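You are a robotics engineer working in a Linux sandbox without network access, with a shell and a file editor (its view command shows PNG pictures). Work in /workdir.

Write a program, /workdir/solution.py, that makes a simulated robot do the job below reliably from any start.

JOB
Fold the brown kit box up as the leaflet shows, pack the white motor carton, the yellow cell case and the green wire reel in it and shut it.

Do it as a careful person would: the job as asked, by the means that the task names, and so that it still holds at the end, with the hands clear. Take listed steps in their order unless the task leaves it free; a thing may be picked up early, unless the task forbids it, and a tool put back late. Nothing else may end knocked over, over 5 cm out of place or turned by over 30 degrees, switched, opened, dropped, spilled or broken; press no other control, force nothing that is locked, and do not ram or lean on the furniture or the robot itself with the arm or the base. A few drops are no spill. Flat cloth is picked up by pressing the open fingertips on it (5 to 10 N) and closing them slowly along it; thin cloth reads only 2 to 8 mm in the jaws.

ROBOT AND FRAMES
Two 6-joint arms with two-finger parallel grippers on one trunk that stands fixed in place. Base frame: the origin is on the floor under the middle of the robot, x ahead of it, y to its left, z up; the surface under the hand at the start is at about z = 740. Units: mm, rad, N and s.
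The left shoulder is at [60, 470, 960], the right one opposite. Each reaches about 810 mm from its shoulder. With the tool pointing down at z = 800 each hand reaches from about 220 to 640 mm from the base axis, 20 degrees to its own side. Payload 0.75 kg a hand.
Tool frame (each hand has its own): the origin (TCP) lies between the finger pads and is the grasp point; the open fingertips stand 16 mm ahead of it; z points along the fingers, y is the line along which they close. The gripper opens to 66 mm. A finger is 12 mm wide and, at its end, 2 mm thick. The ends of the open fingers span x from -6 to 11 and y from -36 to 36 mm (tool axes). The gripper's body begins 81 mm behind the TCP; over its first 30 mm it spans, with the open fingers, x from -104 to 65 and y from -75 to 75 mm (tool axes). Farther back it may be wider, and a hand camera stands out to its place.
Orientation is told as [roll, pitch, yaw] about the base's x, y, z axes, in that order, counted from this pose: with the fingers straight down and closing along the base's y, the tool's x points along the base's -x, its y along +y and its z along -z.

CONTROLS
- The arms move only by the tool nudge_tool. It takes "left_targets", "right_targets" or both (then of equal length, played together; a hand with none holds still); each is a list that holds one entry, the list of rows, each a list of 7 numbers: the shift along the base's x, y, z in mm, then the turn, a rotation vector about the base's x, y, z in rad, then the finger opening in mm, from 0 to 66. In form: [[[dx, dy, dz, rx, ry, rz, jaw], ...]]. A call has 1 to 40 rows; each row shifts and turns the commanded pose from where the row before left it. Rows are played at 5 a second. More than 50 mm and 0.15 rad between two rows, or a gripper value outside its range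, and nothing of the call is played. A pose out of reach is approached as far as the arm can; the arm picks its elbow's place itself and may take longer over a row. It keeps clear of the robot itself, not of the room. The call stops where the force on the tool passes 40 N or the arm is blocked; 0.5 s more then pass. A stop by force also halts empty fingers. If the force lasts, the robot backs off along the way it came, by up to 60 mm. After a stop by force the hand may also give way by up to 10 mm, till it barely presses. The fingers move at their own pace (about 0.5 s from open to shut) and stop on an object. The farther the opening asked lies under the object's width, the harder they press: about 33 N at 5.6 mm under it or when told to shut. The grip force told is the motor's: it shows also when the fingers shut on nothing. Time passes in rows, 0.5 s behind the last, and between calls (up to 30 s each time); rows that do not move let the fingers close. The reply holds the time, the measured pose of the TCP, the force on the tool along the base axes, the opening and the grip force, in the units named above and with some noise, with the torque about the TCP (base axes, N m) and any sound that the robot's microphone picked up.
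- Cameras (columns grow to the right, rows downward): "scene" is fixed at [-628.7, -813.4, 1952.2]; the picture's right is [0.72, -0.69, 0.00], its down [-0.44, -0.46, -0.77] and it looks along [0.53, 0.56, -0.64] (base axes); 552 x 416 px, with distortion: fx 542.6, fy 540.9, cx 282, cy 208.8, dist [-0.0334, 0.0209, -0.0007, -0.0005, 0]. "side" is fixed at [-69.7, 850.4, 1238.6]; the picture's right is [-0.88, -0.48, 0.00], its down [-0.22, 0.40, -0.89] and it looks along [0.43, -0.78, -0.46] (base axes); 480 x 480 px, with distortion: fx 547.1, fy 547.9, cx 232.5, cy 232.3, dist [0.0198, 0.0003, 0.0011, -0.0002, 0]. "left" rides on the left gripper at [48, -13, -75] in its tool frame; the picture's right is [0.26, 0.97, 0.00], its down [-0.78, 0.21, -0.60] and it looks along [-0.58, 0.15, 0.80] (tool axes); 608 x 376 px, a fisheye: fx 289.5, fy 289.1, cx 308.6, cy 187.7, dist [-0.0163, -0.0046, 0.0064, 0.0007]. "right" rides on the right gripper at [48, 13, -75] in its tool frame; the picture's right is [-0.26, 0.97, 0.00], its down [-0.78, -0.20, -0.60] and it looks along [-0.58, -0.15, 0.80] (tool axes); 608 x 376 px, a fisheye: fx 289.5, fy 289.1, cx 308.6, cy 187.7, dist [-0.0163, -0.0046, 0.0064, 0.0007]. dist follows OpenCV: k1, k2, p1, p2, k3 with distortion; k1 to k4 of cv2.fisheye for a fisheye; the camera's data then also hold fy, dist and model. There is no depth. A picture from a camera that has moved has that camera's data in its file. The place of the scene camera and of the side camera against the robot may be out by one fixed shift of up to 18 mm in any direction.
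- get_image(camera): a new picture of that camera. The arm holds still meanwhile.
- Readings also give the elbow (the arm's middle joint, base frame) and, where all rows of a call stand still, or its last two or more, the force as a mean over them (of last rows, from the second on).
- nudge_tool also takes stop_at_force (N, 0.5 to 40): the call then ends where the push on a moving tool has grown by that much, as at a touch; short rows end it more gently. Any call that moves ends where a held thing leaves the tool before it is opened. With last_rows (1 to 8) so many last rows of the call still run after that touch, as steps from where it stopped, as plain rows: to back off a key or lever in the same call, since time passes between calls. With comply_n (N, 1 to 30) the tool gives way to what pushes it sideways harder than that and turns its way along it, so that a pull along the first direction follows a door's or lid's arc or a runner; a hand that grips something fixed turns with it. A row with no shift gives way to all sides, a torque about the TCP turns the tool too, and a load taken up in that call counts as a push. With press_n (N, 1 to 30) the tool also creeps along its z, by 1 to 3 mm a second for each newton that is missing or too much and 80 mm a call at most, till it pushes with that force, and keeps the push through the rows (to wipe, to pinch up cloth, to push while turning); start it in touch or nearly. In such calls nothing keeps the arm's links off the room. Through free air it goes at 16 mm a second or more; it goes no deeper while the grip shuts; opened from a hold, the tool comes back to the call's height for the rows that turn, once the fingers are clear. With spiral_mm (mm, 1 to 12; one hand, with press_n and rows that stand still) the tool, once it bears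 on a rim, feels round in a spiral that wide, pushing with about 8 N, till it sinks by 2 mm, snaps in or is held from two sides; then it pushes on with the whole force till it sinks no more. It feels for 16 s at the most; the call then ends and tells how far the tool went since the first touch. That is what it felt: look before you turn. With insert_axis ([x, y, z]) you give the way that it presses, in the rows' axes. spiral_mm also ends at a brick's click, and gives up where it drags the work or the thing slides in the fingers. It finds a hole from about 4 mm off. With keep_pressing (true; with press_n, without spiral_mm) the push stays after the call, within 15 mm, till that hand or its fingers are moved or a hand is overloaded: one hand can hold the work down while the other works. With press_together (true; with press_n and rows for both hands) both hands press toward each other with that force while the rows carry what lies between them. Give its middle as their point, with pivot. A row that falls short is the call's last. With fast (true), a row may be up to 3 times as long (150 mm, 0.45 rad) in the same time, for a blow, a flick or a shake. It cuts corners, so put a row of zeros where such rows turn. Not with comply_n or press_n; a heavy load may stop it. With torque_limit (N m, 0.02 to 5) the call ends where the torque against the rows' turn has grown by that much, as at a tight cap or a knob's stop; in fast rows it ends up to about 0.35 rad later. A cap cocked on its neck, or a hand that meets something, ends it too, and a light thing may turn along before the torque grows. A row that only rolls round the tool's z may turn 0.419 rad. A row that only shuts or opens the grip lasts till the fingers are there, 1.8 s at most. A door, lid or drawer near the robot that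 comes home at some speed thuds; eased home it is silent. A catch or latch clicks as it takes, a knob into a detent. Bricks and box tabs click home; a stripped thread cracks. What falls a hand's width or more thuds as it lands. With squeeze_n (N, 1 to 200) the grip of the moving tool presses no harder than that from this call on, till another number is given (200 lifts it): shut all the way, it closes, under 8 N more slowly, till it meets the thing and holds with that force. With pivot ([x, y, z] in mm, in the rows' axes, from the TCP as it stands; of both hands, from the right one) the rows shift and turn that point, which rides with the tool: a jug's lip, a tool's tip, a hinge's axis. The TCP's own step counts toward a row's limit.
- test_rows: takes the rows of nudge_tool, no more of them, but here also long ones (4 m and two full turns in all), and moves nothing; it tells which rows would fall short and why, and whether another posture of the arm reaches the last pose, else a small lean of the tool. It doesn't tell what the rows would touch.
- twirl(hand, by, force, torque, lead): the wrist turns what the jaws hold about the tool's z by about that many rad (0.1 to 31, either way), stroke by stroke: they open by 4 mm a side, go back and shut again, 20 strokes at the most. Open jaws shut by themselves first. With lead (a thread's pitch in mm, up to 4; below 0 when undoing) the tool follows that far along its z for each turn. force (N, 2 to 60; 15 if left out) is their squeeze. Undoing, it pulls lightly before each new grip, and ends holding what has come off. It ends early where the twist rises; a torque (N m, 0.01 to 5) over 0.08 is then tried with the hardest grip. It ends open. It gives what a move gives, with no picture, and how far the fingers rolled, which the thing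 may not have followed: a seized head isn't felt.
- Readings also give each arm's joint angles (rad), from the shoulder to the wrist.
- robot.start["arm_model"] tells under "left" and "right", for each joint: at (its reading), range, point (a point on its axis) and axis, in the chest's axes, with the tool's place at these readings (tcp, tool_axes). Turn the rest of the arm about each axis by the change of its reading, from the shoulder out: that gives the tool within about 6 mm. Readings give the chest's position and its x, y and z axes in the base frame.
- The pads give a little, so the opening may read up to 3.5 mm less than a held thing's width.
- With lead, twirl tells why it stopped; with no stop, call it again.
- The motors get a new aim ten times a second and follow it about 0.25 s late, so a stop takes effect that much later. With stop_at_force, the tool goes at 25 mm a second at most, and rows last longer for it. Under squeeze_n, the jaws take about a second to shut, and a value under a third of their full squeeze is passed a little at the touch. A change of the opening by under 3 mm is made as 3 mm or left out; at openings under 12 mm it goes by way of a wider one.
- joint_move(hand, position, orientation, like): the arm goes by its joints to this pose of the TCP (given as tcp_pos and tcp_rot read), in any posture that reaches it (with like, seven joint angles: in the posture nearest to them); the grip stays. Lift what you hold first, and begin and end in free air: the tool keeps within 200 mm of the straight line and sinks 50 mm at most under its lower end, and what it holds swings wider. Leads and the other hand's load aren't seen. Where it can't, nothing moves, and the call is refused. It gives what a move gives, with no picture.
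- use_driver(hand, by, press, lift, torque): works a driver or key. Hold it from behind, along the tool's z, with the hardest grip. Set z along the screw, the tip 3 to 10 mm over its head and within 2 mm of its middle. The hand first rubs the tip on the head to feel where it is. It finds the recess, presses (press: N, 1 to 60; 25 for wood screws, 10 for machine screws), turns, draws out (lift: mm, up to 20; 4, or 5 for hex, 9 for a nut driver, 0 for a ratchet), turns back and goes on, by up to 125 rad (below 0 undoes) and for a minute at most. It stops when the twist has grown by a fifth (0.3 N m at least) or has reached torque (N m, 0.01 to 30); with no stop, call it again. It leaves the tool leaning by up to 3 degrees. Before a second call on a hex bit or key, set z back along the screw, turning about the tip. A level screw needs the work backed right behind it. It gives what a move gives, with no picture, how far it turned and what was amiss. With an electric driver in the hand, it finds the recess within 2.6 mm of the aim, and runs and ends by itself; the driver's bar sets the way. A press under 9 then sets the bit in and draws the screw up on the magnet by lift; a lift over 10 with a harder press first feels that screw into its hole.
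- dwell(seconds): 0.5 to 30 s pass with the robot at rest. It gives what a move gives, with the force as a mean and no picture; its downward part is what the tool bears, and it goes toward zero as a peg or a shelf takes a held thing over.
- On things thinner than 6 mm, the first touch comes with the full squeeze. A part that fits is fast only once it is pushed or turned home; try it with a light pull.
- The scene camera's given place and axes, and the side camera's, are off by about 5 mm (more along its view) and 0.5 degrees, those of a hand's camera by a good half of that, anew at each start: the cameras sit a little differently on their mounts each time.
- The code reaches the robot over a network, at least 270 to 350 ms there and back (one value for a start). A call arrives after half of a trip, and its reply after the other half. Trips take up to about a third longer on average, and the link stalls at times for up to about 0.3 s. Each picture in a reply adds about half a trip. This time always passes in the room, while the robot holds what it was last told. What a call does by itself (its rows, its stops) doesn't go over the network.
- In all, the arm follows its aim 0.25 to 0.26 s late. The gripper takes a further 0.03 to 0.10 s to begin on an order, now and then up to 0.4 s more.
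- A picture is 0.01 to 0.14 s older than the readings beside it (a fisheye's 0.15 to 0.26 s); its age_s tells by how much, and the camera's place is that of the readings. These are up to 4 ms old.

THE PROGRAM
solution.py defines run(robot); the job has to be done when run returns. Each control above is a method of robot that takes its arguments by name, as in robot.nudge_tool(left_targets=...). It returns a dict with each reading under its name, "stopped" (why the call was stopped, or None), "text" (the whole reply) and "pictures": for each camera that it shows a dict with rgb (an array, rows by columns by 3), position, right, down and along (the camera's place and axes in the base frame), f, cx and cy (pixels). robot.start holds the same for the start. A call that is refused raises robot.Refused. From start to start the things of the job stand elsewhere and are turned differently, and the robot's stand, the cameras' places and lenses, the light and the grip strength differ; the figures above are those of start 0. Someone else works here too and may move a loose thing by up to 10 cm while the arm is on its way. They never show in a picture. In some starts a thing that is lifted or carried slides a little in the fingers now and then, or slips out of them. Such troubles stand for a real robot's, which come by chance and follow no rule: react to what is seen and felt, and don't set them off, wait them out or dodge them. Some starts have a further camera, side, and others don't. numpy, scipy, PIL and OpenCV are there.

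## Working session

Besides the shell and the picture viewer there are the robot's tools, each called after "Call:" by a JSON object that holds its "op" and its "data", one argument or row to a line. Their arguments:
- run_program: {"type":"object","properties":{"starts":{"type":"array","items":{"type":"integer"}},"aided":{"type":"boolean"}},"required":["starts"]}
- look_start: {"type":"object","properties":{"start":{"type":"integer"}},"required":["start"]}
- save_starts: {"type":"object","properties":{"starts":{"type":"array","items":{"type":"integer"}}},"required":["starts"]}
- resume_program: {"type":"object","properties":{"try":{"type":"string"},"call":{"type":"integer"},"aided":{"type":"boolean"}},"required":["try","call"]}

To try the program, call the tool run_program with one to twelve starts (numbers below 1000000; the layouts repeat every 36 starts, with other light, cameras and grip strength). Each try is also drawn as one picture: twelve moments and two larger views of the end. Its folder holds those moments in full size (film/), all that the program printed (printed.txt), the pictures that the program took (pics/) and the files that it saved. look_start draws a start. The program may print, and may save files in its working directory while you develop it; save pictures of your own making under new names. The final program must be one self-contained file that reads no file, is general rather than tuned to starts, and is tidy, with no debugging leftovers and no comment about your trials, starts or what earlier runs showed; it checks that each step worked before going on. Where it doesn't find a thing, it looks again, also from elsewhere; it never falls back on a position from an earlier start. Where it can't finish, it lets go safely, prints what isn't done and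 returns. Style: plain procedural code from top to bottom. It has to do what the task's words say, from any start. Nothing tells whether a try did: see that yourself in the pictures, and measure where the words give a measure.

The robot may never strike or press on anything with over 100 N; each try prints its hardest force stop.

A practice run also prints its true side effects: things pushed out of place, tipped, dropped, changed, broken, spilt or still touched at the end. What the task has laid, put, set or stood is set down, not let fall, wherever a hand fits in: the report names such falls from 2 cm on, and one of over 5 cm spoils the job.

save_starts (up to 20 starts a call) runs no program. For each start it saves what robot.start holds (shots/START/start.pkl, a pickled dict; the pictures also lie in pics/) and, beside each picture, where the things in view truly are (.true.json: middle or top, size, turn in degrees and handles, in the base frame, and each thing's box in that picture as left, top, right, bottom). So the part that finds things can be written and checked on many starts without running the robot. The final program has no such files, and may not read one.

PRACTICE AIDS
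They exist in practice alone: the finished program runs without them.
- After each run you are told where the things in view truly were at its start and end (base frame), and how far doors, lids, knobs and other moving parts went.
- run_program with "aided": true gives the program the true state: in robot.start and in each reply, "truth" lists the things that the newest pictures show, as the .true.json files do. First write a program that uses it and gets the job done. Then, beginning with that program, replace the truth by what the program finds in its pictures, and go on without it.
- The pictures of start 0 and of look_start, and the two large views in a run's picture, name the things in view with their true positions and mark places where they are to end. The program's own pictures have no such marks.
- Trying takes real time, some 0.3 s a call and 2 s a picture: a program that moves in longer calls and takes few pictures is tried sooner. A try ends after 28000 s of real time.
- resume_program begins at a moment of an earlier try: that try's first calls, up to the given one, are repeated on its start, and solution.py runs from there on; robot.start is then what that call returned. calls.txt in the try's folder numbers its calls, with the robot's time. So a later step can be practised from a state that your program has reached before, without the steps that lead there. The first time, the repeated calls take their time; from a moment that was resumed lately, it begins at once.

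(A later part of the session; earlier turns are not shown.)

Call:
{"op": "run_program", "data": {
  "starts": [0,7,3,4,6,8,9,10],
  "aided": true
}}

```text
start 0: the program ran to its end; ended at 1088 s after 381 calls; force stops 0; side effects: none; picture: runs/095_start0/film.png
truly, at the start (base frame, mm): brown kit box middle [279.0, 133.0, 741.0], turned 180.0 degrees; white motor carton middle [361.0, 479.0, 755.0], turned -155.0 degrees; brown kit box inside top [279.0, 131.0, 743.0], turned 180.0 degrees; yellow cell case middle [301.0, -301.0, 751.0], turned -146.0 degrees; green wire reel middle [394.0, 368.0, 754.0], turned -99.0 degrees; brown kit box back wall middle [279.0, 16.0, 741.0], turned to -0.0 degrees (shut 90.0, open 0.0); brown kit box right back ear middle [168.0, 17.0, 741.0], turned to 0.0 degrees (shut 90.0, open 0.0); brown kit box left back ear middle [389.0, 17.0, 741.0], turned to 0.0 degrees (shut 90.0, open 0.0); brown kit box right side middle [168.0, 133.0, 741.0], turned to 0.0 degrees (shut 90.0, open 0.0); brown kit box left side middle [390.0, 133.0, 741.0], turned to 0.0 degrees (shut 90.0, open 0.0); brown kit box lid middle [278.0, -95.0, 741.0], turned to 0.0 degrees (shut 90.0, open 0.0); brown kit box right lid wing middle [177.0, -98.0, 741.0], turned to 0.0 degrees (shut 90.0, open 0.0); brown kit box left lid wing middle [379.0, -98.0, 741.0], turned to 0.0 degrees (shut 90.0, open 0.0); brown kit box front wall middle [279.0, 249.0, 741.0], turned to -0.0 degrees (shut 90.0, open 0.0); brown kit box wall top middle [279.0, 277.0, 741.0], turned to -0.0 degrees (shut 90.0, open 0.0); brown kit box right front ear middle [168.0, 250.0, 741.0], turned to -0.0 degrees (shut 90.0, open 0.0)
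truly, at the end (base frame, mm): brown kit box middle [444.0, 4.0, 741.0], turned 90.0 degrees; white motor carton middle [464.0, 35.0, 758.0], turned -180.0 degrees; brown kit box inside top [442.0, 4.0, 743.0], turned 90.0 degrees; yellow cell case middle [460.0, -29.0, 754.0], turned 0.0 degrees; green wire reel middle [389.0, 3.0, 757.0], turned -67.0 degrees; brown kit box left lid wing middle [442.0, -79.0, 769.0], turned to 88.1 degrees (shut 90.0, open 0.0); brown kit box left side middle [444.0, -82.0, 766.0], turned to 91.2 degrees (shut 90.0, open 0.0); brown kit box right side middle [443.0, 90.0, 766.0], turned to 90.6 degrees (shut 90.0, open 0.0); brown kit box right lid wing middle [441.0, 86.0, 769.0], turned to 88.0 degrees (shut 90.0, open 0.0); brown kit box left back ear middle [356.0, -55.0, 765.0], turned to 89.6 degrees (shut 90.0, open 0.0); brown kit box left front ear middle [532.0, -53.0, 765.0], turned to 89.6 degrees (shut 90.0, open 0.0); brown kit box lid middle [439.0, 4.0, 788.0], turned to 91.8 degrees (shut 90.0, open 0.0); brown kit box back wall middle [352.0, 3.0, 766.0], turned to 90.0 degrees (shut 90.0, open 0.0); brown kit box wall top middle [532.0, 4.0, 791.0], turned to 85.3 degrees (shut 90.0, open 0.0); brown kit box lid flap middle [522.0, 4.0, 765.0], turned to 97.5 degrees (shut 90.0, open 0.0); brown kit box inner wall middle [528.0, 4.0, 767.0], turned to 93.8 degrees (shut 90.0, open 0.0)
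truly, parts that move: brown kit box back wall turns from 90 (shut) to 0 (open) degrees: -0 at the start, -2.3 to 90.5 on the way, 90 at the end; brown kit box right back ear turns from 90 (shut) to 0 (open) degrees: 0 at the start, -74 to 153.9 on the way, 90 at the end; brown kit box left back ear turns from 90 (shut) to 0 (open) degrees: 0 at the start, -76 to 155.3 on the way, 89.6 at the end; brown kit box right side turns from 90 (shut) to 0 (open) degrees: 0 at the start, 0 to 159.6 on the way, 90.6 at the end; brown kit box left side turns from 90 (shut) to 0 (open) degrees: 0 at the start, 0 to 160.3 on the way, 91.2 at the end; brown kit box lid turns from 90 (shut) to 0 (open) degrees: 0 at the start, -1.1 to 91.9 on the way, 91.8 at the end; brown kit box right lid wing turns from 90 (shut) to 0 (open) degrees: 0 at the start, 0 to 129.2 on the way, 88 at the end; brown kit box left lid wing turns from 90 (shut) to 0 (open) degrees: 0 at the start, -0.2 to 133.8 on the way, 88.1 at the end
The box is folded, packed and shut.

start 7: the program ran to its end; ended at 1191 s after 403 calls; force stops 0; side effects: none; picture: runs/095_start7/film.png
truly, at the start (base frame, mm): brown kit box middle [472.0, 63.0, 741.0], turned 149.0 degrees; white motor carton middle [691.0, 274.0, 755.0], turned -141.0 degrees; brown kit box inside top [471.0, 62.0, 743.0], turned 149.0 degrees; yellow cell case middle [391.0, -355.0, 751.0], turned 157.0 degrees; green wire reel middle [371.0, 304.0, 754.0], turned -40.0 degrees; brown kit box right front ear middle [438.0, 221.0, 741.0], turned to -0.0 degrees (shut 90.0, open 0.0); brown kit box right side middle [377.0, 120.0, 741.0], turned to 0.0 degrees (shut 90.0, open 0.0); brown kit box front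 wall middle [532.0, 163.0, 741.0], turned to -0.0 degrees (shut 90.0, open 0.0); brown kit box wall top middle [547.0, 187.0, 741.0], turned to -0.0 degrees (shut 90.0, open 0.0); brown kit box lid middle [355.0, -132.0, 741.0], turned to 0.0 degrees (shut 90.0, open 0.0); brown kit box inner wall middle [561.0, 210.0, 741.0], turned to 0.0 degrees (shut 90.0, open 0.0); brown kit box back wall middle [412.0, -37.0, 741.0], turned to -0.0 degrees (shut 90.0, open 0.0); brown kit box right lid wing middle [267.0, -82.0, 741.0], turned to 0.0 degrees (shut 90.0, open 0.0); brown kit box right back ear middle [317.0, 21.0, 741.0], turned to 0.0 degrees (shut 90.0, open 0.0); brown kit box left lid wing middle [440.0, -187.0, 741.0], turned to 0.0 degrees (shut 90.0, open 0.0); brown kit box left back ear middle [508.0, -93.0, 741.0], turned to 0.0 degrees (shut 90.0, open 0.0)
truly, at the end (base frame, mm): brown kit box middle [467.0, 3.0, 741.0], turned 92.0 degrees; white motor carton middle [484.0, 36.0, 758.0], turned 1.0 degrees; brown kit box inside top [465.0, 3.0, 743.0], turned 92.0 degrees; yellow cell case middle [487.0, -31.0, 754.0], turned -179.0 degrees; green wire reel middle [411.0, 1.0, 757.0], turned -22.0 degrees; brown kit box left lid wing middle [467.0, -80.0, 769.0], turned to 88.1 degrees (shut 90.0, open 0.0); brown kit box left side middle [469.0, -83.0, 766.0], turned to 91.2 degrees (shut 90.0, open 0.0); brown kit box right lid wing middle [462.0, 86.0, 769.0], turned to 88.0 degrees (shut 90.0, open 0.0); brown kit box right side middle [464.0, 89.0, 766.0], turned to 90.5 degrees (shut 90.0, open 0.0); brown kit box left back ear middle [380.0, -58.0, 765.0], turned to 89.6 degrees (shut 90.0, open 0.0); brown kit box right back ear middle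 [377.0, 59.0, 766.0], turned to 89.6 degrees (shut 90.0, open 0.0); brown kit box lid middle [461.0, 3.0, 788.0], turned to 91.8 degrees (shut 90.0, open 0.0); brown kit box left front ear middle [557.0, -51.0, 765.0], turned to 89.6 degrees (shut 90.0, open 0.0); brown kit box right front ear middle [553.0, 63.0, 766.0], turned to 89.6 degrees (shut 90.0, open 0.0); brown kit box back wall middle [375.0, 0.0, 766.0], turned to 89.8 degrees (shut 90.0, open 0.0); brown kit box wall top middle [555.0, 6.0, 791.0], turned to 85.2 degrees (shut 90.0, open 0.0)
truly, parts that move: brown kit box right front ear turns from 90 (shut) to 0 (open) degrees: -0 at the start, -74.3 to 154.7 on the way, 89.6 at the end; brown kit box right side turns from 90 (shut) to 0 (open) degrees: 0 at the start, 0 to 159.7 on the way, 90.5 at the end; brown kit box front wall turns from 90 (shut) to 0 (open) degrees: -0 at the start, -7.6 to 90.7 on the way, 89.4 at the end; brown kit box wall top turns from 90 (shut) to 0 (open) degrees: -0 at the start, -0.1 to 94.2 on the way, 85.2 at the end; brown kit box lid turns from 90 (shut) to 0 (open) degrees: 0 at the start, -1.1 to 91.9 on the way, 91.8 at the end; brown kit box inner wall turns from 90 (shut) to 0 (open) degrees: 0 at the start, 0 to 138.8 on the way, 93.9 at the end; brown kit box back wall turns from 90 (shut) to 0 (open) degrees: -0 at the start, -1.6 to 90.5 on the way, 89.8 at the end; brown kit box right lid wing turns from 90 (shut) to 0 (open) degrees: 0 at the start, 0 to 131.9 on the way, 88 at the end
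packing the motor carton: the motor carton is not in the fingers
The box is folded, packed and shut.

start 3: the program ran to its end; ended at 1184 s after 404 calls; force stops 0; side effects: none; picture: runs/095_start3/film.png
truly, at the start (base frame, mm): brown kit box middle [480.0, 70.0, 741.0], turned 148.0 degrees; white motor carton middle [461.0, 416.0, 755.0], turned -14.0 degrees; brown kit box inside top [479.0, 69.0, 743.0], turned 148.0 degrees; yellow cell case middle [417.0, -436.0, 751.0], turned -123.0 degrees; green wire reel middle [447.0, 294.0, 754.0], turned 146.0 degrees; brown kit box right lid wing middle [272.0, -72.0, 741.0], turned to 0.0 degrees (shut 90.0, open 0.0); brown kit box right back ear middle [324.0, 31.0, 741.0], turned to 0.0 degrees (shut 90.0, open 0.0); brown kit box lid middle [359.0, -123.0, 741.0], turned to -0.0 degrees (shut 90.0, open 0.0); brown kit box back wall middle [418.0, -29.0, 741.0], turned to -0.0 degrees (shut 90.0, open 0.0); brown kit box right front ear middle [448.0, 228.0, 741.0], turned to -0.0 degrees (shut 90.0, open 0.0); brown kit box right side middle [386.0, 129.0, 741.0], turned to 0.0 degrees (shut 90.0, open 0.0); brown kit box lid flap middle [303.0, -213.0, 741.0], turned to 0.0 degrees (shut 90.0, open 0.0); brown kit box left lid wing middle [443.0, -179.0, 741.0], turned to 0.0 degrees (shut 90.0, open 0.0); brown kit box left back ear middle [513.0, -87.0, 741.0], turned to 0.0 degrees (shut 90.0, open 0.0); brown kit box front wall middle [542.0, 169.0, 741.0], turned to -0.0 degrees (shut 90.0, open 0.0); brown kit box wall top middle [556.0, 192.0, 741.0], turned to -0.0 degrees (shut 90.0, open 0.0)
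truly, at the end (base frame, mm): brown kit box middle [469.0, 12.0, 741.0], turned 92.0 degrees; white motor carton middle [488.0, 44.0, 758.0], turned -178.0 degrees; brown kit box inside top [468.0, 11.0, 743.0], turned 92.0 degrees; yellow cell case middle [484.0, -20.0, 754.0], turned 1.0 degrees; green wire reel middle [418.0, 8.0, 757.0], turned -166.0 degrees; brown kit box right side middle [466.0, 98.0, 766.0], turned to 90.6 degrees (shut 90.0, open 0.0); brown kit box right lid wing middle [464.0, 94.0, 769.0], turned to 88.0 degrees (shut 90.0, open 0.0); brown kit box left lid wing middle [470.0, -71.0, 769.0], turned to 88.1 degrees (shut 90.0, open 0.0); brown kit box left side middle [472.0, -74.0, 766.0], turned to 91.3 degrees (shut 90.0, open 0.0); brown kit box left back ear middle [383.0, -50.0, 765.0], turned to 89.6 degrees (shut 90.0, open 0.0); brown kit box right back ear middle [379.0, 67.0, 766.0], turned to 89.6 degrees (shut 90.0, open 0.0); brown kit box right front ear middle [556.0, 72.0, 766.0], turned to 89.6 degrees (shut 90.0, open 0.0); brown kit box lid middle [465.0, 11.0, 788.0], turned to 91.7 degrees (shut 90.0, open 0.0); brown kit box left front ear middle [560.0, -42.0, 765.0], turned to 89.6 degrees (shut 90.0, open 0.0); brown kit box back wall middle [378.0, 8.0, 766.0], turned to 90.1 degrees (shut 90.0, open 0.0); brown kit box wall top middle [558.0, 15.0, 791.0], turned to 86.3 degrees (shut 90.0, open 0.0)
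truly, parts that move: brown kit box right lid wing turns from 90 (shut) to 0 (open) degrees: 0 at the start, 0 to 131.6 on the way, 88 at the end; brown kit box right back ear turns from 90 (shut) to 0 (open) degrees: 0 at the start, -75.1 to 154.3 on the way, 89.6 at the end; brown kit box lid turns from 90 (shut) to 0 (open) degrees: -0 at the start, -1.1 to 91.8 on the way, 91.7 at the end; brown kit box back wall turns from 90 (shut) to 0 (open) degrees: -0 at the start, -1 to 90.5 on the way, 90.1 at the end; brown kit box right front ear turns from 90 (shut) to 0 (open) degrees: -0 at the start, -75.1 to 154.3 on the way, 89.6 at the end; brown kit box right side turns from 90 (shut) to 0 (open) degrees: 0 at the start, 0 to 159.9 on the way, 90.6 at the end; brown kit box lid flap turns from 90 (shut) to 0 (open) degrees: 0 at the start, 0 to 166 on the way, 96.1 at the end; brown kit box left lid wing turns from 90 (shut) to 0 (open) degrees: 0 at the start, 0 to 135 on the way, 88.1 at the end
packing the wire reel: the wire reel is not in the fingers
The box is folded, packed and shut.

start 4: the program ran to its end; ended at 1103 s after 382 calls; force stops 1, the hardest at 40 N; side effects: none; picture: runs/095_start4/film.png
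truly, at the start (base frame, mm): brown kit box middle [450.0, 220.0, 741.0], turned 176.0 degrees; white motor carton middle [589.0, 501.0, 755.0], turned 64.0 degrees; brown kit box inside top [450.0, 218.0, 743.0], turned 176.0 degrees; yellow cell case middle [436.0, -302.0, 751.0], turned 157.0 degrees; green wire reel middle [413.0, 469.0, 754.0], turned 18.0 degrees; brown kit box right lid wing middle [332.0, -3.0, 741.0], turned to 0.0 degrees (shut 90.0, open 0.0); brown kit box lid middle [433.0, -7.0, 741.0], turned to 0.0 degrees (shut 90.0, open 0.0); brown kit box right back ear middle [331.0, 112.0, 741.0], turned to 0.0 degrees (shut 90.0, open 0.0); brown kit box back wall middle [441.0, 104.0, 741.0], turned to -0.0 degrees (shut 90.0, open 0.0); brown kit box lid flap middle [425.0, -113.0, 741.0], turned to 0.0 degrees (shut 90.0, open 0.0); brown kit box left lid wing middle [534.0, -18.0, 741.0], turned to 0.0 degrees (shut 90.0, open 0.0); brown kit box right front ear middle [348.0, 345.0, 741.0], turned to -0.0 degrees (shut 90.0, open 0.0); brown kit box left back ear middle [552.0, 96.0, 741.0], turned to 0.0 degrees (shut 90.0, open 0.0); brown kit box right side middle [339.0, 228.0, 741.0], turned to 0.0 degrees (shut 90.0, open 0.0); brown kit box front wall middle [458.0, 336.0, 741.0], turned to -0.0 degrees (shut 90.0, open 0.0); brown kit box wall top middle [460.0, 363.0, 741.0], turned to -0.0 degrees (shut 90.0, open 0.0)
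truly, at the end (base frame, mm): brown kit box middle [459.0, 19.0, 741.0], turned 91.0 degrees; white motor carton middle [477.0, 50.0, 758.0], turned 1.0 degrees; brown kit box inside top [457.0, 19.0, 743.0], turned 91.0 degrees; yellow cell case middle [474.0, -13.0, 754.0], turned 1.0 degrees; green wire reel middle [406.0, 19.0, 757.0], turned 18.0 degrees; brown kit box right lid wing middle [455.0, 101.0, 769.0], turned to 88.0 degrees (shut 90.0, open 0.0); brown kit box right side middle [457.0, 105.0, 766.0], turned to 90.7 degrees (shut 90.0, open 0.0); brown kit box left lid wing middle [458.0, -64.0, 769.0], turned to 88.1 degrees (shut 90.0, open 0.0); brown kit box left side middle [460.0, -67.0, 766.0], turned to 91.3 degrees (shut 90.0, open 0.0); brown kit box right back ear middle [369.0, 76.0, 766.0], turned to 89.6 degrees (shut 90.0, open 0.0); brown kit box left back ear middle [371.0, -41.0, 765.0], turned to 89.6 degrees (shut 90.0, open 0.0); brown kit box right front ear middle [546.0, 77.0, 766.0], turned to 89.6 degrees (shut 90.0, open 0.0); brown kit box lid middle [454.0, 19.0, 788.0], turned to 91.8 degrees (shut 90.0, open 0.0); brown kit box left front ear middle [548.0, -37.0, 765.0], turned to 89.6 degrees (shut 90.0, open 0.0); brown kit box back wall middle [367.0, 17.0, 766.0], turned to 90.0 degrees (shut 90.0, open 0.0); brown kit box wall top middle [547.0, 20.0, 791.0], turned to 87.8 degrees (shut 90.0, open 0.0)
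truly, parts that move: brown kit box right lid wing turns from 90 (shut) to 0 (open) degrees: 0 at the start, 0 to 128.9 on the way, 88 at the end; brown kit box lid turns from 90 (shut) to 0 (open) degrees: 0 at the start, -1.1 to 91.9 on the way, 91.8 at the end; brown kit box right back ear turns from 90 (shut) to 0 (open) degrees: 0 at the start, -74 to 154.6 on the way, 89.6 at the end; brown kit box back wall turns from 90 (shut) to 0 (open) degrees: -0 at the start, -1.7 to 90.5 on the way, 90 at the end; brown kit box lid flap turns from 90 (shut) to 0 (open) degrees: 0 at the start, 0 to 167.8 on the way, 96.9 at the end; brown kit box left lid wing turns from 90 (shut) to 0 (open) degrees: 0 at the start, 0 to 132.5 on the way, 88.1 at the end; brown kit box right front ear turns from 90 (shut) to 0 (open) degrees: -0 at the start, -74 to 154.4 on the way, 89.6 at the end; brown kit box left back ear turns from 90 (shut) to 0 (open) degrees: 0 at the start, -72.3 to 155.6 on the way, 89.6 at the end
folding the side- panel: stopped in row 23 (right hand): the force on the tool passed its limit at 40 N (the readings are from after the stop); the commanded pose is now the measured one
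The box is folded, packed and shut.

start 6: the program ran to its end; ended at 1111 s after 389 calls; force stops 0; side effects: none; picture: runs/095_start6/film.png
truly, at the start (base frame, mm): brown kit box middle [385.0, 111.0, 741.0], turned 150.0 degrees; white motor carton middle [320.0, 371.0, 755.0], turned -158.0 degrees; brown kit box inside top [384.0, 110.0, 743.0], turned 150.0 degrees; yellow cell case middle [301.0, -320.0, 751.0], turned -92.0 degrees; green wire reel middle [443.0, 453.0, 754.0], turned -102.0 degrees; brown kit box back wall middle [327.0, 10.0, 741.0], turned to -0.0 degrees (shut 90.0, open 0.0); brown kit box left back ear middle [423.0, -45.0, 741.0], turned to 0.0 degrees (shut 90.0, open 0.0); brown kit box lid middle [271.0, -86.0, 741.0], turned to -0.0 degrees (shut 90.0, open 0.0); brown kit box left lid wing middle [357.0, -139.0, 741.0], turned to 0.0 degrees (shut 90.0, open 0.0); brown kit box right back ear middle [231.0, 66.0, 741.0], turned to 0.0 degrees (shut 90.0, open 0.0); brown kit box left side middle [481.0, 55.0, 741.0], turned to 0.0 degrees (shut 90.0, open 0.0); brown kit box right lid wing middle [182.0, -38.0, 741.0], turned to 0.0 degrees (shut 90.0, open 0.0); brown kit box lid flap middle [218.0, -178.0, 741.0], turned to 0.0 degrees (shut 90.0, open 0.0); brown kit box right side middle [289.0, 167.0, 741.0], turned to 0.0 degrees (shut 90.0, open 0.0); brown kit box front wall middle [443.0, 212.0, 741.0], turned to -0.0 degrees (shut 90.0, open 0.0); brown kit box right front ear middle [348.0, 268.0, 741.0], turned to -0.0 degrees (shut 90.0, open 0.0)
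truly, at the end (base frame, mm): brown kit box middle [473.0, 0.0, 741.0], turned 91.0 degrees; white motor carton middle [493.0, 33.0, 758.0], turned -179.0 degrees; brown kit box inside top [472.0, 0.0, 743.0], turned 91.0 degrees; yellow cell case middle [490.0, -32.0, 754.0], turned 1.0 degrees; green wire reel middle [419.0, 1.0, 757.0], turned -101.0 degrees; brown kit box left lid wing middle [472.0, -82.0, 768.0], turned to 88.1 degrees (shut 90.0, open 0.0); brown kit box left side middle [474.0, -86.0, 766.0], turned to 91.2 degrees (shut 90.0, open 0.0); brown kit box right side middle [472.0, 87.0, 766.0], turned to 90.6 degrees (shut 90.0, open 0.0); brown kit box right lid wing middle [470.0, 83.0, 768.0], turned to 88.0 degrees (shut 90.0, open 0.0); brown kit box left back ear middle [386.0, -59.0, 765.0], turned to 89.6 degrees (shut 90.0, open 0.0); brown kit box right back ear middle [384.0, 58.0, 766.0], turned to 89.6 degrees (shut 90.0, open 0.0); brown kit box lid middle [468.0, 0.0, 787.0], turned to 92.3 degrees (shut 90.0, open 0.0); brown kit box left front ear middle [563.0, -55.0, 765.0], turned to 89.6 degrees (shut 90.0, open 0.0); brown kit box right front ear middle [561.0, 58.0, 766.0], turned to 89.6 degrees (shut 90.0, open 0.0); brown kit box back wall middle [382.0, -1.0, 766.0], turned to 89.8 degrees (shut 90.0, open 0.0); brown kit box wall top middle [562.0, 1.0, 791.0], turned to 84.0 degrees (shut 90.0, open 0.0)
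truly, parts that move: brown kit box back wall turns from 90 (shut) to 0 (open) degrees: -0 at the start, -2.2 to 90.5 on the way, 89.8 at the end; brown kit box left back ear turns from 90 (shut) to 0 (open) degrees: 0 at the start, -73.3 to 155.6 on the way, 89.6 at the end; brown kit box lid turns from 90 (shut) to 0 (open) degrees: -0 at the start, -1.1 to 92.4 on the way, 92.3 at the end; brown kit box left lid wing turns from 90 (shut) to 0 (open) degrees: 0 at the start, 0 to 133.1 on the way, 88.1 at the end; brown kit box right back ear turns from 90 (shut) to 0 (open) degrees: 0 at the start, -74.9 to 154.2 on the way, 89.6 at the end; brown kit box left side turns from 90 (shut) to 0 (open) degrees: 0 at the start, 0 to 159.4 on the way, 91.2 at the end; brown kit box right lid wing turns from 90 (shut) to 0 (open) degrees: 0 at the start, 0 to 133 on the way, 88 at the end; brown kit box lid flap turns from 90 (shut) to 0 (open) degrees: 0 at the start, 0 to 171.3 on the way, 98.6 at the end
The box is folded, packed and shut.

start 8: the program ran to its end; ended at 1092 s after 378 calls; force stops 0; side effects: none; picture: runs/095_start8/film.png
truly, at the start (base frame, mm): brown kit box middle [441.0, 72.0, 741.0], turned 174.0 degrees; white motor carton middle [570.0, 294.0, 755.0], turned 59.0 degrees; brown kit box inside top [441.0, 70.0, 743.0], turned 174.0 degrees; yellow cell case middle [561.0, -455.0, 751.0], turned -21.0 degrees; green wire reel middle [534.0, 426.0, 754.0], turned -53.0 degrees; brown kit box right lid wing middle [317.0, -147.0, 741.0], turned to 0.0 degrees (shut 90.0, open 0.0); brown kit box right back ear middle [319.0, -32.0, 741.0], turned to 0.0 degrees (shut 90.0, open 0.0); brown kit box lid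 middle [418.0, -154.0, 741.0], turned to 0.0 degrees (shut 90.0, open 0.0); brown kit box back wall middle [429.0, -44.0, 741.0], turned to -0.0 degrees (shut 90.0, open 0.0); brown kit box right front ear middle [343.0, 200.0, 741.0], turned to -0.0 degrees (shut 90.0, open 0.0); brown kit box front wall middle [453.0, 188.0, 741.0], turned to -0.0 degrees (shut 90.0, open 0.0); brown kit box wall top middle [456.0, 215.0, 741.0], turned to -0.0 degrees (shut 90.0, open 0.0); brown kit box lid flap middle [407.0, -260.0, 741.0], turned to 0.0 degrees (shut 90.0, open 0.0); brown kit box inner wall middle [459.0, 243.0, 741.0], turned to 0.0 degrees (shut 90.0, open 0.0); brown kit box right side middle [330.0, 83.0, 741.0], turned to 0.0 degrees (shut 90.0, open 0.0); brown kit box left lid wing middle [518.0, -168.0, 741.0], turned to 0.0 degrees (shut 90.0, open 0.0)
truly, at the end (base frame, mm): brown kit box middle [452.0, 11.0, 741.0], turned 91.0 degrees; white motor carton middle [470.0, 43.0, 758.0], turned 2.0 degrees; brown kit box inside top [450.0, 11.0, 743.0], turned 91.0 degrees; yellow cell case middle [473.0, -22.0, 754.0], turned 1.0 degrees; green wire reel middle [397.0, 7.0, 757.0], turned -36.0 degrees; brown kit box right lid wing middle [448.0, 93.0, 769.0], turned to 88.0 degrees (shut 90.0, open 0.0); brown kit box right side middle [450.0, 97.0, 766.0], turned to 90.7 degrees (shut 90.0, open 0.0); brown kit box left lid wing middle [451.0, -72.0, 769.0], turned to 88.1 degrees (shut 90.0, open 0.0); brown kit box left side middle [454.0, -75.0, 766.0], turned to 91.3 degrees (shut 90.0, open 0.0); brown kit box right back ear middle [362.0, 68.0, 766.0], turned to 89.6 degrees (shut 90.0, open 0.0); brown kit box left back ear middle [365.0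, -50.0, 765.0], turned to 89.6 degrees (shut 90.0, open 0.0); brown kit box right front ear middle [539.0, 70.0, 766.0], turned to 89.6 degrees (shut 90.0, open 0.0); brown kit box lid middle [447.0, 11.0, 788.0], turned to 91.8 degrees (shut 90.0, open 0.0); brown kit box left front ear middle [541.0, -44.0, 765.0], turned to 89.6 degrees (shut 90.0, open 0.0); brown kit box back wall middle [360.0, 9.0, 766.0], turned to 89.8 degrees (shut 90.0, open 0.0); brown kit box wall top middle [540.0, 13.0, 791.0], turned to 85.2 degrees (shut 90.0, open 0.0)
truly, parts that move: brown kit box right lid wing turns from 90 (shut) to 0 (open) degrees: 0 at the start, 0 to 132.4 on the way, 88 at the end; brown kit box right back ear turns from 90 (shut) to 0 (open) degrees: 0 at the start, -74.7 to 154.5 on the way, 89.6 at the end; brown kit box lid turns from 90 (shut) to 0 (open) degrees: 0 at the start, -1.1 to 91.9 on the way, 91.8 at the end; brown kit box back wall turns from 90 (shut) to 0 (open) degrees: -0 at the start, -2 to 90.5 on the way, 89.8 at the end; brown kit box right front ear turns from 90 (shut) to 0 (open) degrees: -0 at the start, -74.7 to 154.5 on the way, 89.6 at the end; brown kit box front wall turns from 90 (shut) to 0 (open) degrees: -0 at the start, -6.7 to 90.7 on the way, 89.4 at the end; brown kit box wall top turns from 90 (shut) to 0 (open) degrees: -0 at the start, -0.1 to 91.7 on the way, 85.2 at the end; brown kit box lid flap turns from 90 (shut) to 0 (open) degrees: 0 at the start, 0 to 169.1 on the way, 97.9 at the end
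packing the wire reel: the wire reel is not in the fingers
The box is folded, packed and shut.

start 9: the program ran to its end; ended at 975 s after 346 calls; force stops 1, the hardest at 40 N; side effects: none; picture: runs/095_start9/film.png
truly, at the start (base frame, mm): brown kit box middle [359.0, 115.0, 741.0], turned -153.0 degrees; white motor carton middle [347.0, 408.0, 755.0], turned 122.0 degrees; brown kit box inside top [360.0, 113.0, 743.0], turned -153.0 degrees; yellow cell case middle [433.0, -281.0, 751.0], turned 0.0 degrees; green wire reel middle [508.0, 380.0, 754.0], turned 45.0 degrees; brown kit box right back ear middle [312.0, -38.0, 741.0], turned to 0.0 degrees (shut 90.0, open 0.0); brown kit box right side middle [260.0, 65.0, 741.0], turned to 0.0 degrees (shut 90.0, open 0.0); brown kit box left front ear middle [405.0, 270.0, 741.0], turned to -0.0 degrees (shut 90.0, open 0.0); brown kit box back wall middle [412.0, 11.0, 741.0], turned to -0.0 degrees (shut 90.0, open 0.0); brown kit box inner wall middle [281.0, 268.0, 741.0], turned to 0.0 degrees (shut 90.0, open 0.0); brown kit box right lid wing middle [373.0, -136.0, 741.0], turned to 0.0 degrees (shut 90.0, open 0.0); brown kit box wall top middle [294.0, 244.0, 741.0], turned to -0.0 degrees (shut 90.0, open 0.0); brown kit box front wall middle [306.0, 219.0, 741.0], turned to -0.0 degrees (shut 90.0, open 0.0); brown kit box right front ear middle [207.0, 169.0, 741.0], turned to -0.0 degrees (shut 90.0, open 0.0); brown kit box lid middle [462.0, -88.0, 741.0], turned to 0.0 degrees (shut 90.0, open 0.0); brown kit box left side middle [458.0, 165.0, 741.0], turned to 0.0 degrees (shut 90.0, open 0.0)
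truly, at the end (base frame, mm): brown kit box middle [418.0, 55.0, 742.0], turned 178.0 degrees; white motor carton middle [347.0, 408.0, 755.0], turned 122.0 degrees; brown kit box inside top [418.0, 53.0, 743.0], turned 178.0 degrees; yellow cell case middle [439.0, -388.0, 751.0], turned 1.0 degrees; green wire reel middle [508.0, 380.0, 754.0], turned 45.0 degrees; brown kit box inner wall middle [422.0, 160.0, 800.0], turned to 79.9 degrees (shut 90.0, open 0.0); brown kit box wall top middle [423.0, 178.0, 783.0], turned to 13.5 degrees (shut 90.0, open 0.0); brown kit box lid flap middle [404.0, -278.0, 742.0], turned to 0.2 degrees (shut 90.0, open 0.0); brown kit box front wall middle [422.0, 162.0, 761.0], turned to 52.1 degrees (shut 90.0, open 0.0); brown kit box lid middle [408.0, -172.0, 741.0], turned to 0.0 degrees (shut 90.0, open 0.0); brown kit box right front ear middle [365.0, 146.0, 765.0], turned to 88.6 degrees (shut 90.0, open 0.0); brown kit box left front ear middle [478.0, 142.0, 765.0], turned to 88.6 degrees (shut 90.0, open 0.0); brown kit box left lid wing middle [509.0, -179.0, 742.0], turned to 0.2 degrees (shut 90.0, open 0.0); brown kit box right lid wing middle [307.0, -171.0, 742.0], turned to 0.2 degrees (shut 90.0, open 0.0); brown kit box back wall middle [413.0, -61.0, 742.0], turned to -0.0 degrees (shut 90.0, open 0.0); box leaflet middle [678.0, 175.0, 873.0], turned -88.0 degrees
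truly, parts that move: brown kit box right back ear turns from 90 (shut) to 0 (open) degrees: 0 at the start, -72.3 to 154.1 on the way, 86.5 at the end; brown kit box right side turns from 90 (shut) to 0 (open) degrees: 0 at the start, 0 to 159.1 on the way, 91.8 at the end; brown kit box left front ear turns from 90 (shut) to 0 (open) degrees: -0 at the start, -75 to 154.8 on the way, 88.6 at the end; brown kit box back wall turns from 90 (shut) to 0 (open) degrees: -0 at the start, -1 to 1.6 on the way, -0 at the end; brown kit box inner wall turns from 90 (shut) to 0 (open) degrees: 0 at the start, 0 to 141 on the way, 79.9 at the end; brown kit box right lid wing turns from 90 (shut) to 0 (open) degrees: 0 at the start, 0 to 0.2 on the way, 0.2 at the end; brown kit box wall top turns from 90 (shut) to 0 (open) degrees: -0 at the start, -0.1 to 39.4 on the way, 13.5 at the end; brown kit box front wall turns from 90 (shut) to 0 (open) degrees: -0 at the start, -4.5 to 90.6 on the way, 52.1 at the end
folding the side+ panel: the side+ panel slipped from the fingers
folding the side+ panel: the side+ panel slipped from the fingers
folding the side+ panel: stopped in row 16 (left hand): the force on the tool passed its limit at 40 N (the readings are from after the stop); the commanded pose is now the measured one
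rolling the front wall: the inner wall did not close
rolling the front wall: the inner wall did not close
rolling the front wall: the inner wall did not close
rolling the front wall: the inner wall did not close
rolling the front wall: the inner wall did not close
rolling the front wall: the inner wall did not close
Not done: rolling the front wall did not work.

start 10: the program ran to its end; ended at 1198 s after 430 calls; force stops 0; side effects: none; picture: runs/095_start10/film.png
truly, at the start (base frame, mm): brown kit box middle [461.0, 8.0, 741.0], turned 154.0 degrees; white motor carton middle [537.0, 289.0, 755.0], turned 47.0 degrees; brown kit box inside top [460.0, 7.0, 743.0], turned 154.0 degrees; yellow cell case middle [412.0, -428.0, 751.0], turned 173.0 degrees; green wire reel middle [292.0, 293.0, 754.0], turned -179.0 degrees; brown kit box right back ear middle [310.0, -46.0, 741.0], turned to 0.0 degrees (shut 90.0, open 0.0); brown kit box right lid wing middle [268.0, -153.0, 741.0], turned to 0.0 degrees (shut 90.0, open 0.0); brown kit box right front ear middle [414.0, 163.0, 741.0], turned to -0.0 degrees (shut 90.0, open 0.0); brown kit box right side middle [361.0, 58.0, 741.0], turned to 0.0 degrees (shut 90.0, open 0.0); brown kit box back wall middle [409.0, -96.0, 741.0], turned to -0.0 degrees (shut 90.0, open 0.0); brown kit box lid middle [360.0, -195.0, 741.0], turned to 0.0 degrees (shut 90.0, open 0.0); brown kit box front wall middle [513.0, 112.0, 741.0], turned to -0.0 degrees (shut 90.0, open 0.0); brown kit box wall top middle [525.0, 137.0, 741.0], turned to -0.0 degrees (shut 90.0, open 0.0); brown kit box lid flap middle [313.0, -291.0, 741.0], turned to 0.0 degrees (shut 90.0, open 0.0); brown kit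 box inner wall middle [537.0, 162.0, 741.0], turned to 0.0 degrees (shut 90.0, open 0.0); brown kit box left lid wing middle [449.0, -243.0, 741.0], turned to 0.0 degrees (shut 90.0, open 0.0)
truly, at the end (base frame, mm): brown kit box middle [460.0, 11.0, 741.0], turned 90.0 degrees; white motor carton middle [474.0, 43.0, 758.0], turned -180.0 degrees; brown kit box inside top [458.0, 11.0, 743.0], turned 90.0 degrees; yellow cell case middle [475.0, -22.0, 754.0], turned 0.0 degrees; green wire reel middle [408.0, 11.0, 757.0], turned -133.0 degrees; brown kit box right side middle [459.0, 97.0, 766.0], turned to 90.5 degrees (shut 90.0, open 0.0); brown kit box right lid wing middle [457.0, 93.0, 768.0], turned to 87.9 degrees (shut 90.0, open 0.0); brown kit box left side middle [460.0, -76.0, 766.0], turned to 89.4 degrees (shut 90.0, open 0.0); brown kit box left lid wing middle [458.0, -72.0, 768.0], turned to 87.8 degrees (shut 90.0, open 0.0); brown kit box left back ear middle [372.0, -49.0, 766.0], turned to 89.9 degrees (shut 90.0, open 0.0); brown kit box right back ear middle [371.0, 69.0, 766.0], turned to 89.9 degrees (shut 90.0, open 0.0); brown kit box right front ear middle [548.0, 68.0, 766.0], turned to 89.6 degrees (shut 90.0, open 0.0); brown kit box left front ear middle [549.0, -46.0, 766.0], turned to 89.6 degrees (shut 90.0, open 0.0); brown kit box lid middle [455.0, 11.0, 787.0], turned to 91.9 degrees (shut 90.0, open 0.0); brown kit box back wall middle [368.0, 10.0, 766.0], turned to 90.4 degrees (shut 90.0, open 0.0); brown kit box wall top middle [548.0, 11.0, 791.0], turned to 86.6 degrees (shut 90.0, open 0.0)
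truly, parts that move: brown kit box right back ear turns from 90 (shut) to 0 (open) degrees: 0 at the start, -71.4 to 154.1 on the way, 89.9 at the end; brown kit box right lid wing turns from 90 (shut) to 0 (open) degrees: 0 at the start, 0 to 131.9 on the way, 87.9 at the end; brown kit box right front ear turns from 90 (shut) to 0 (open) degrees: -0 at the start, -71.5 to 154.4 on the way, 89.6 at the end; brown kit box right side turns from 90 (shut) to 0 (open) degrees: 0 at the start, 0 to 158.8 on the way, 90.5 at the end; brown kit box back wall turns from 90 (shut) to 0 (open) degrees: -0 at the start, -1.5 to 90.5 on the way, 90.4 at the end; brown kit box lid turns from 90 (shut) to 0 (open) degrees: 0 at the start, -1.1 to 91.9 on the way, 91.9 at the end; brown kit box front wall turns from 90 (shut) to 0 (open) degrees: -0 at the start, -6.6 to 90.7 on the way, 89.4 at the end; brown kit box wall top turns from 90 (shut) to 0 (open) degrees: -0 at the start, -0.1 to 92.1 on the way, 86.6 at the end
The box is folded, packed and shut.
```

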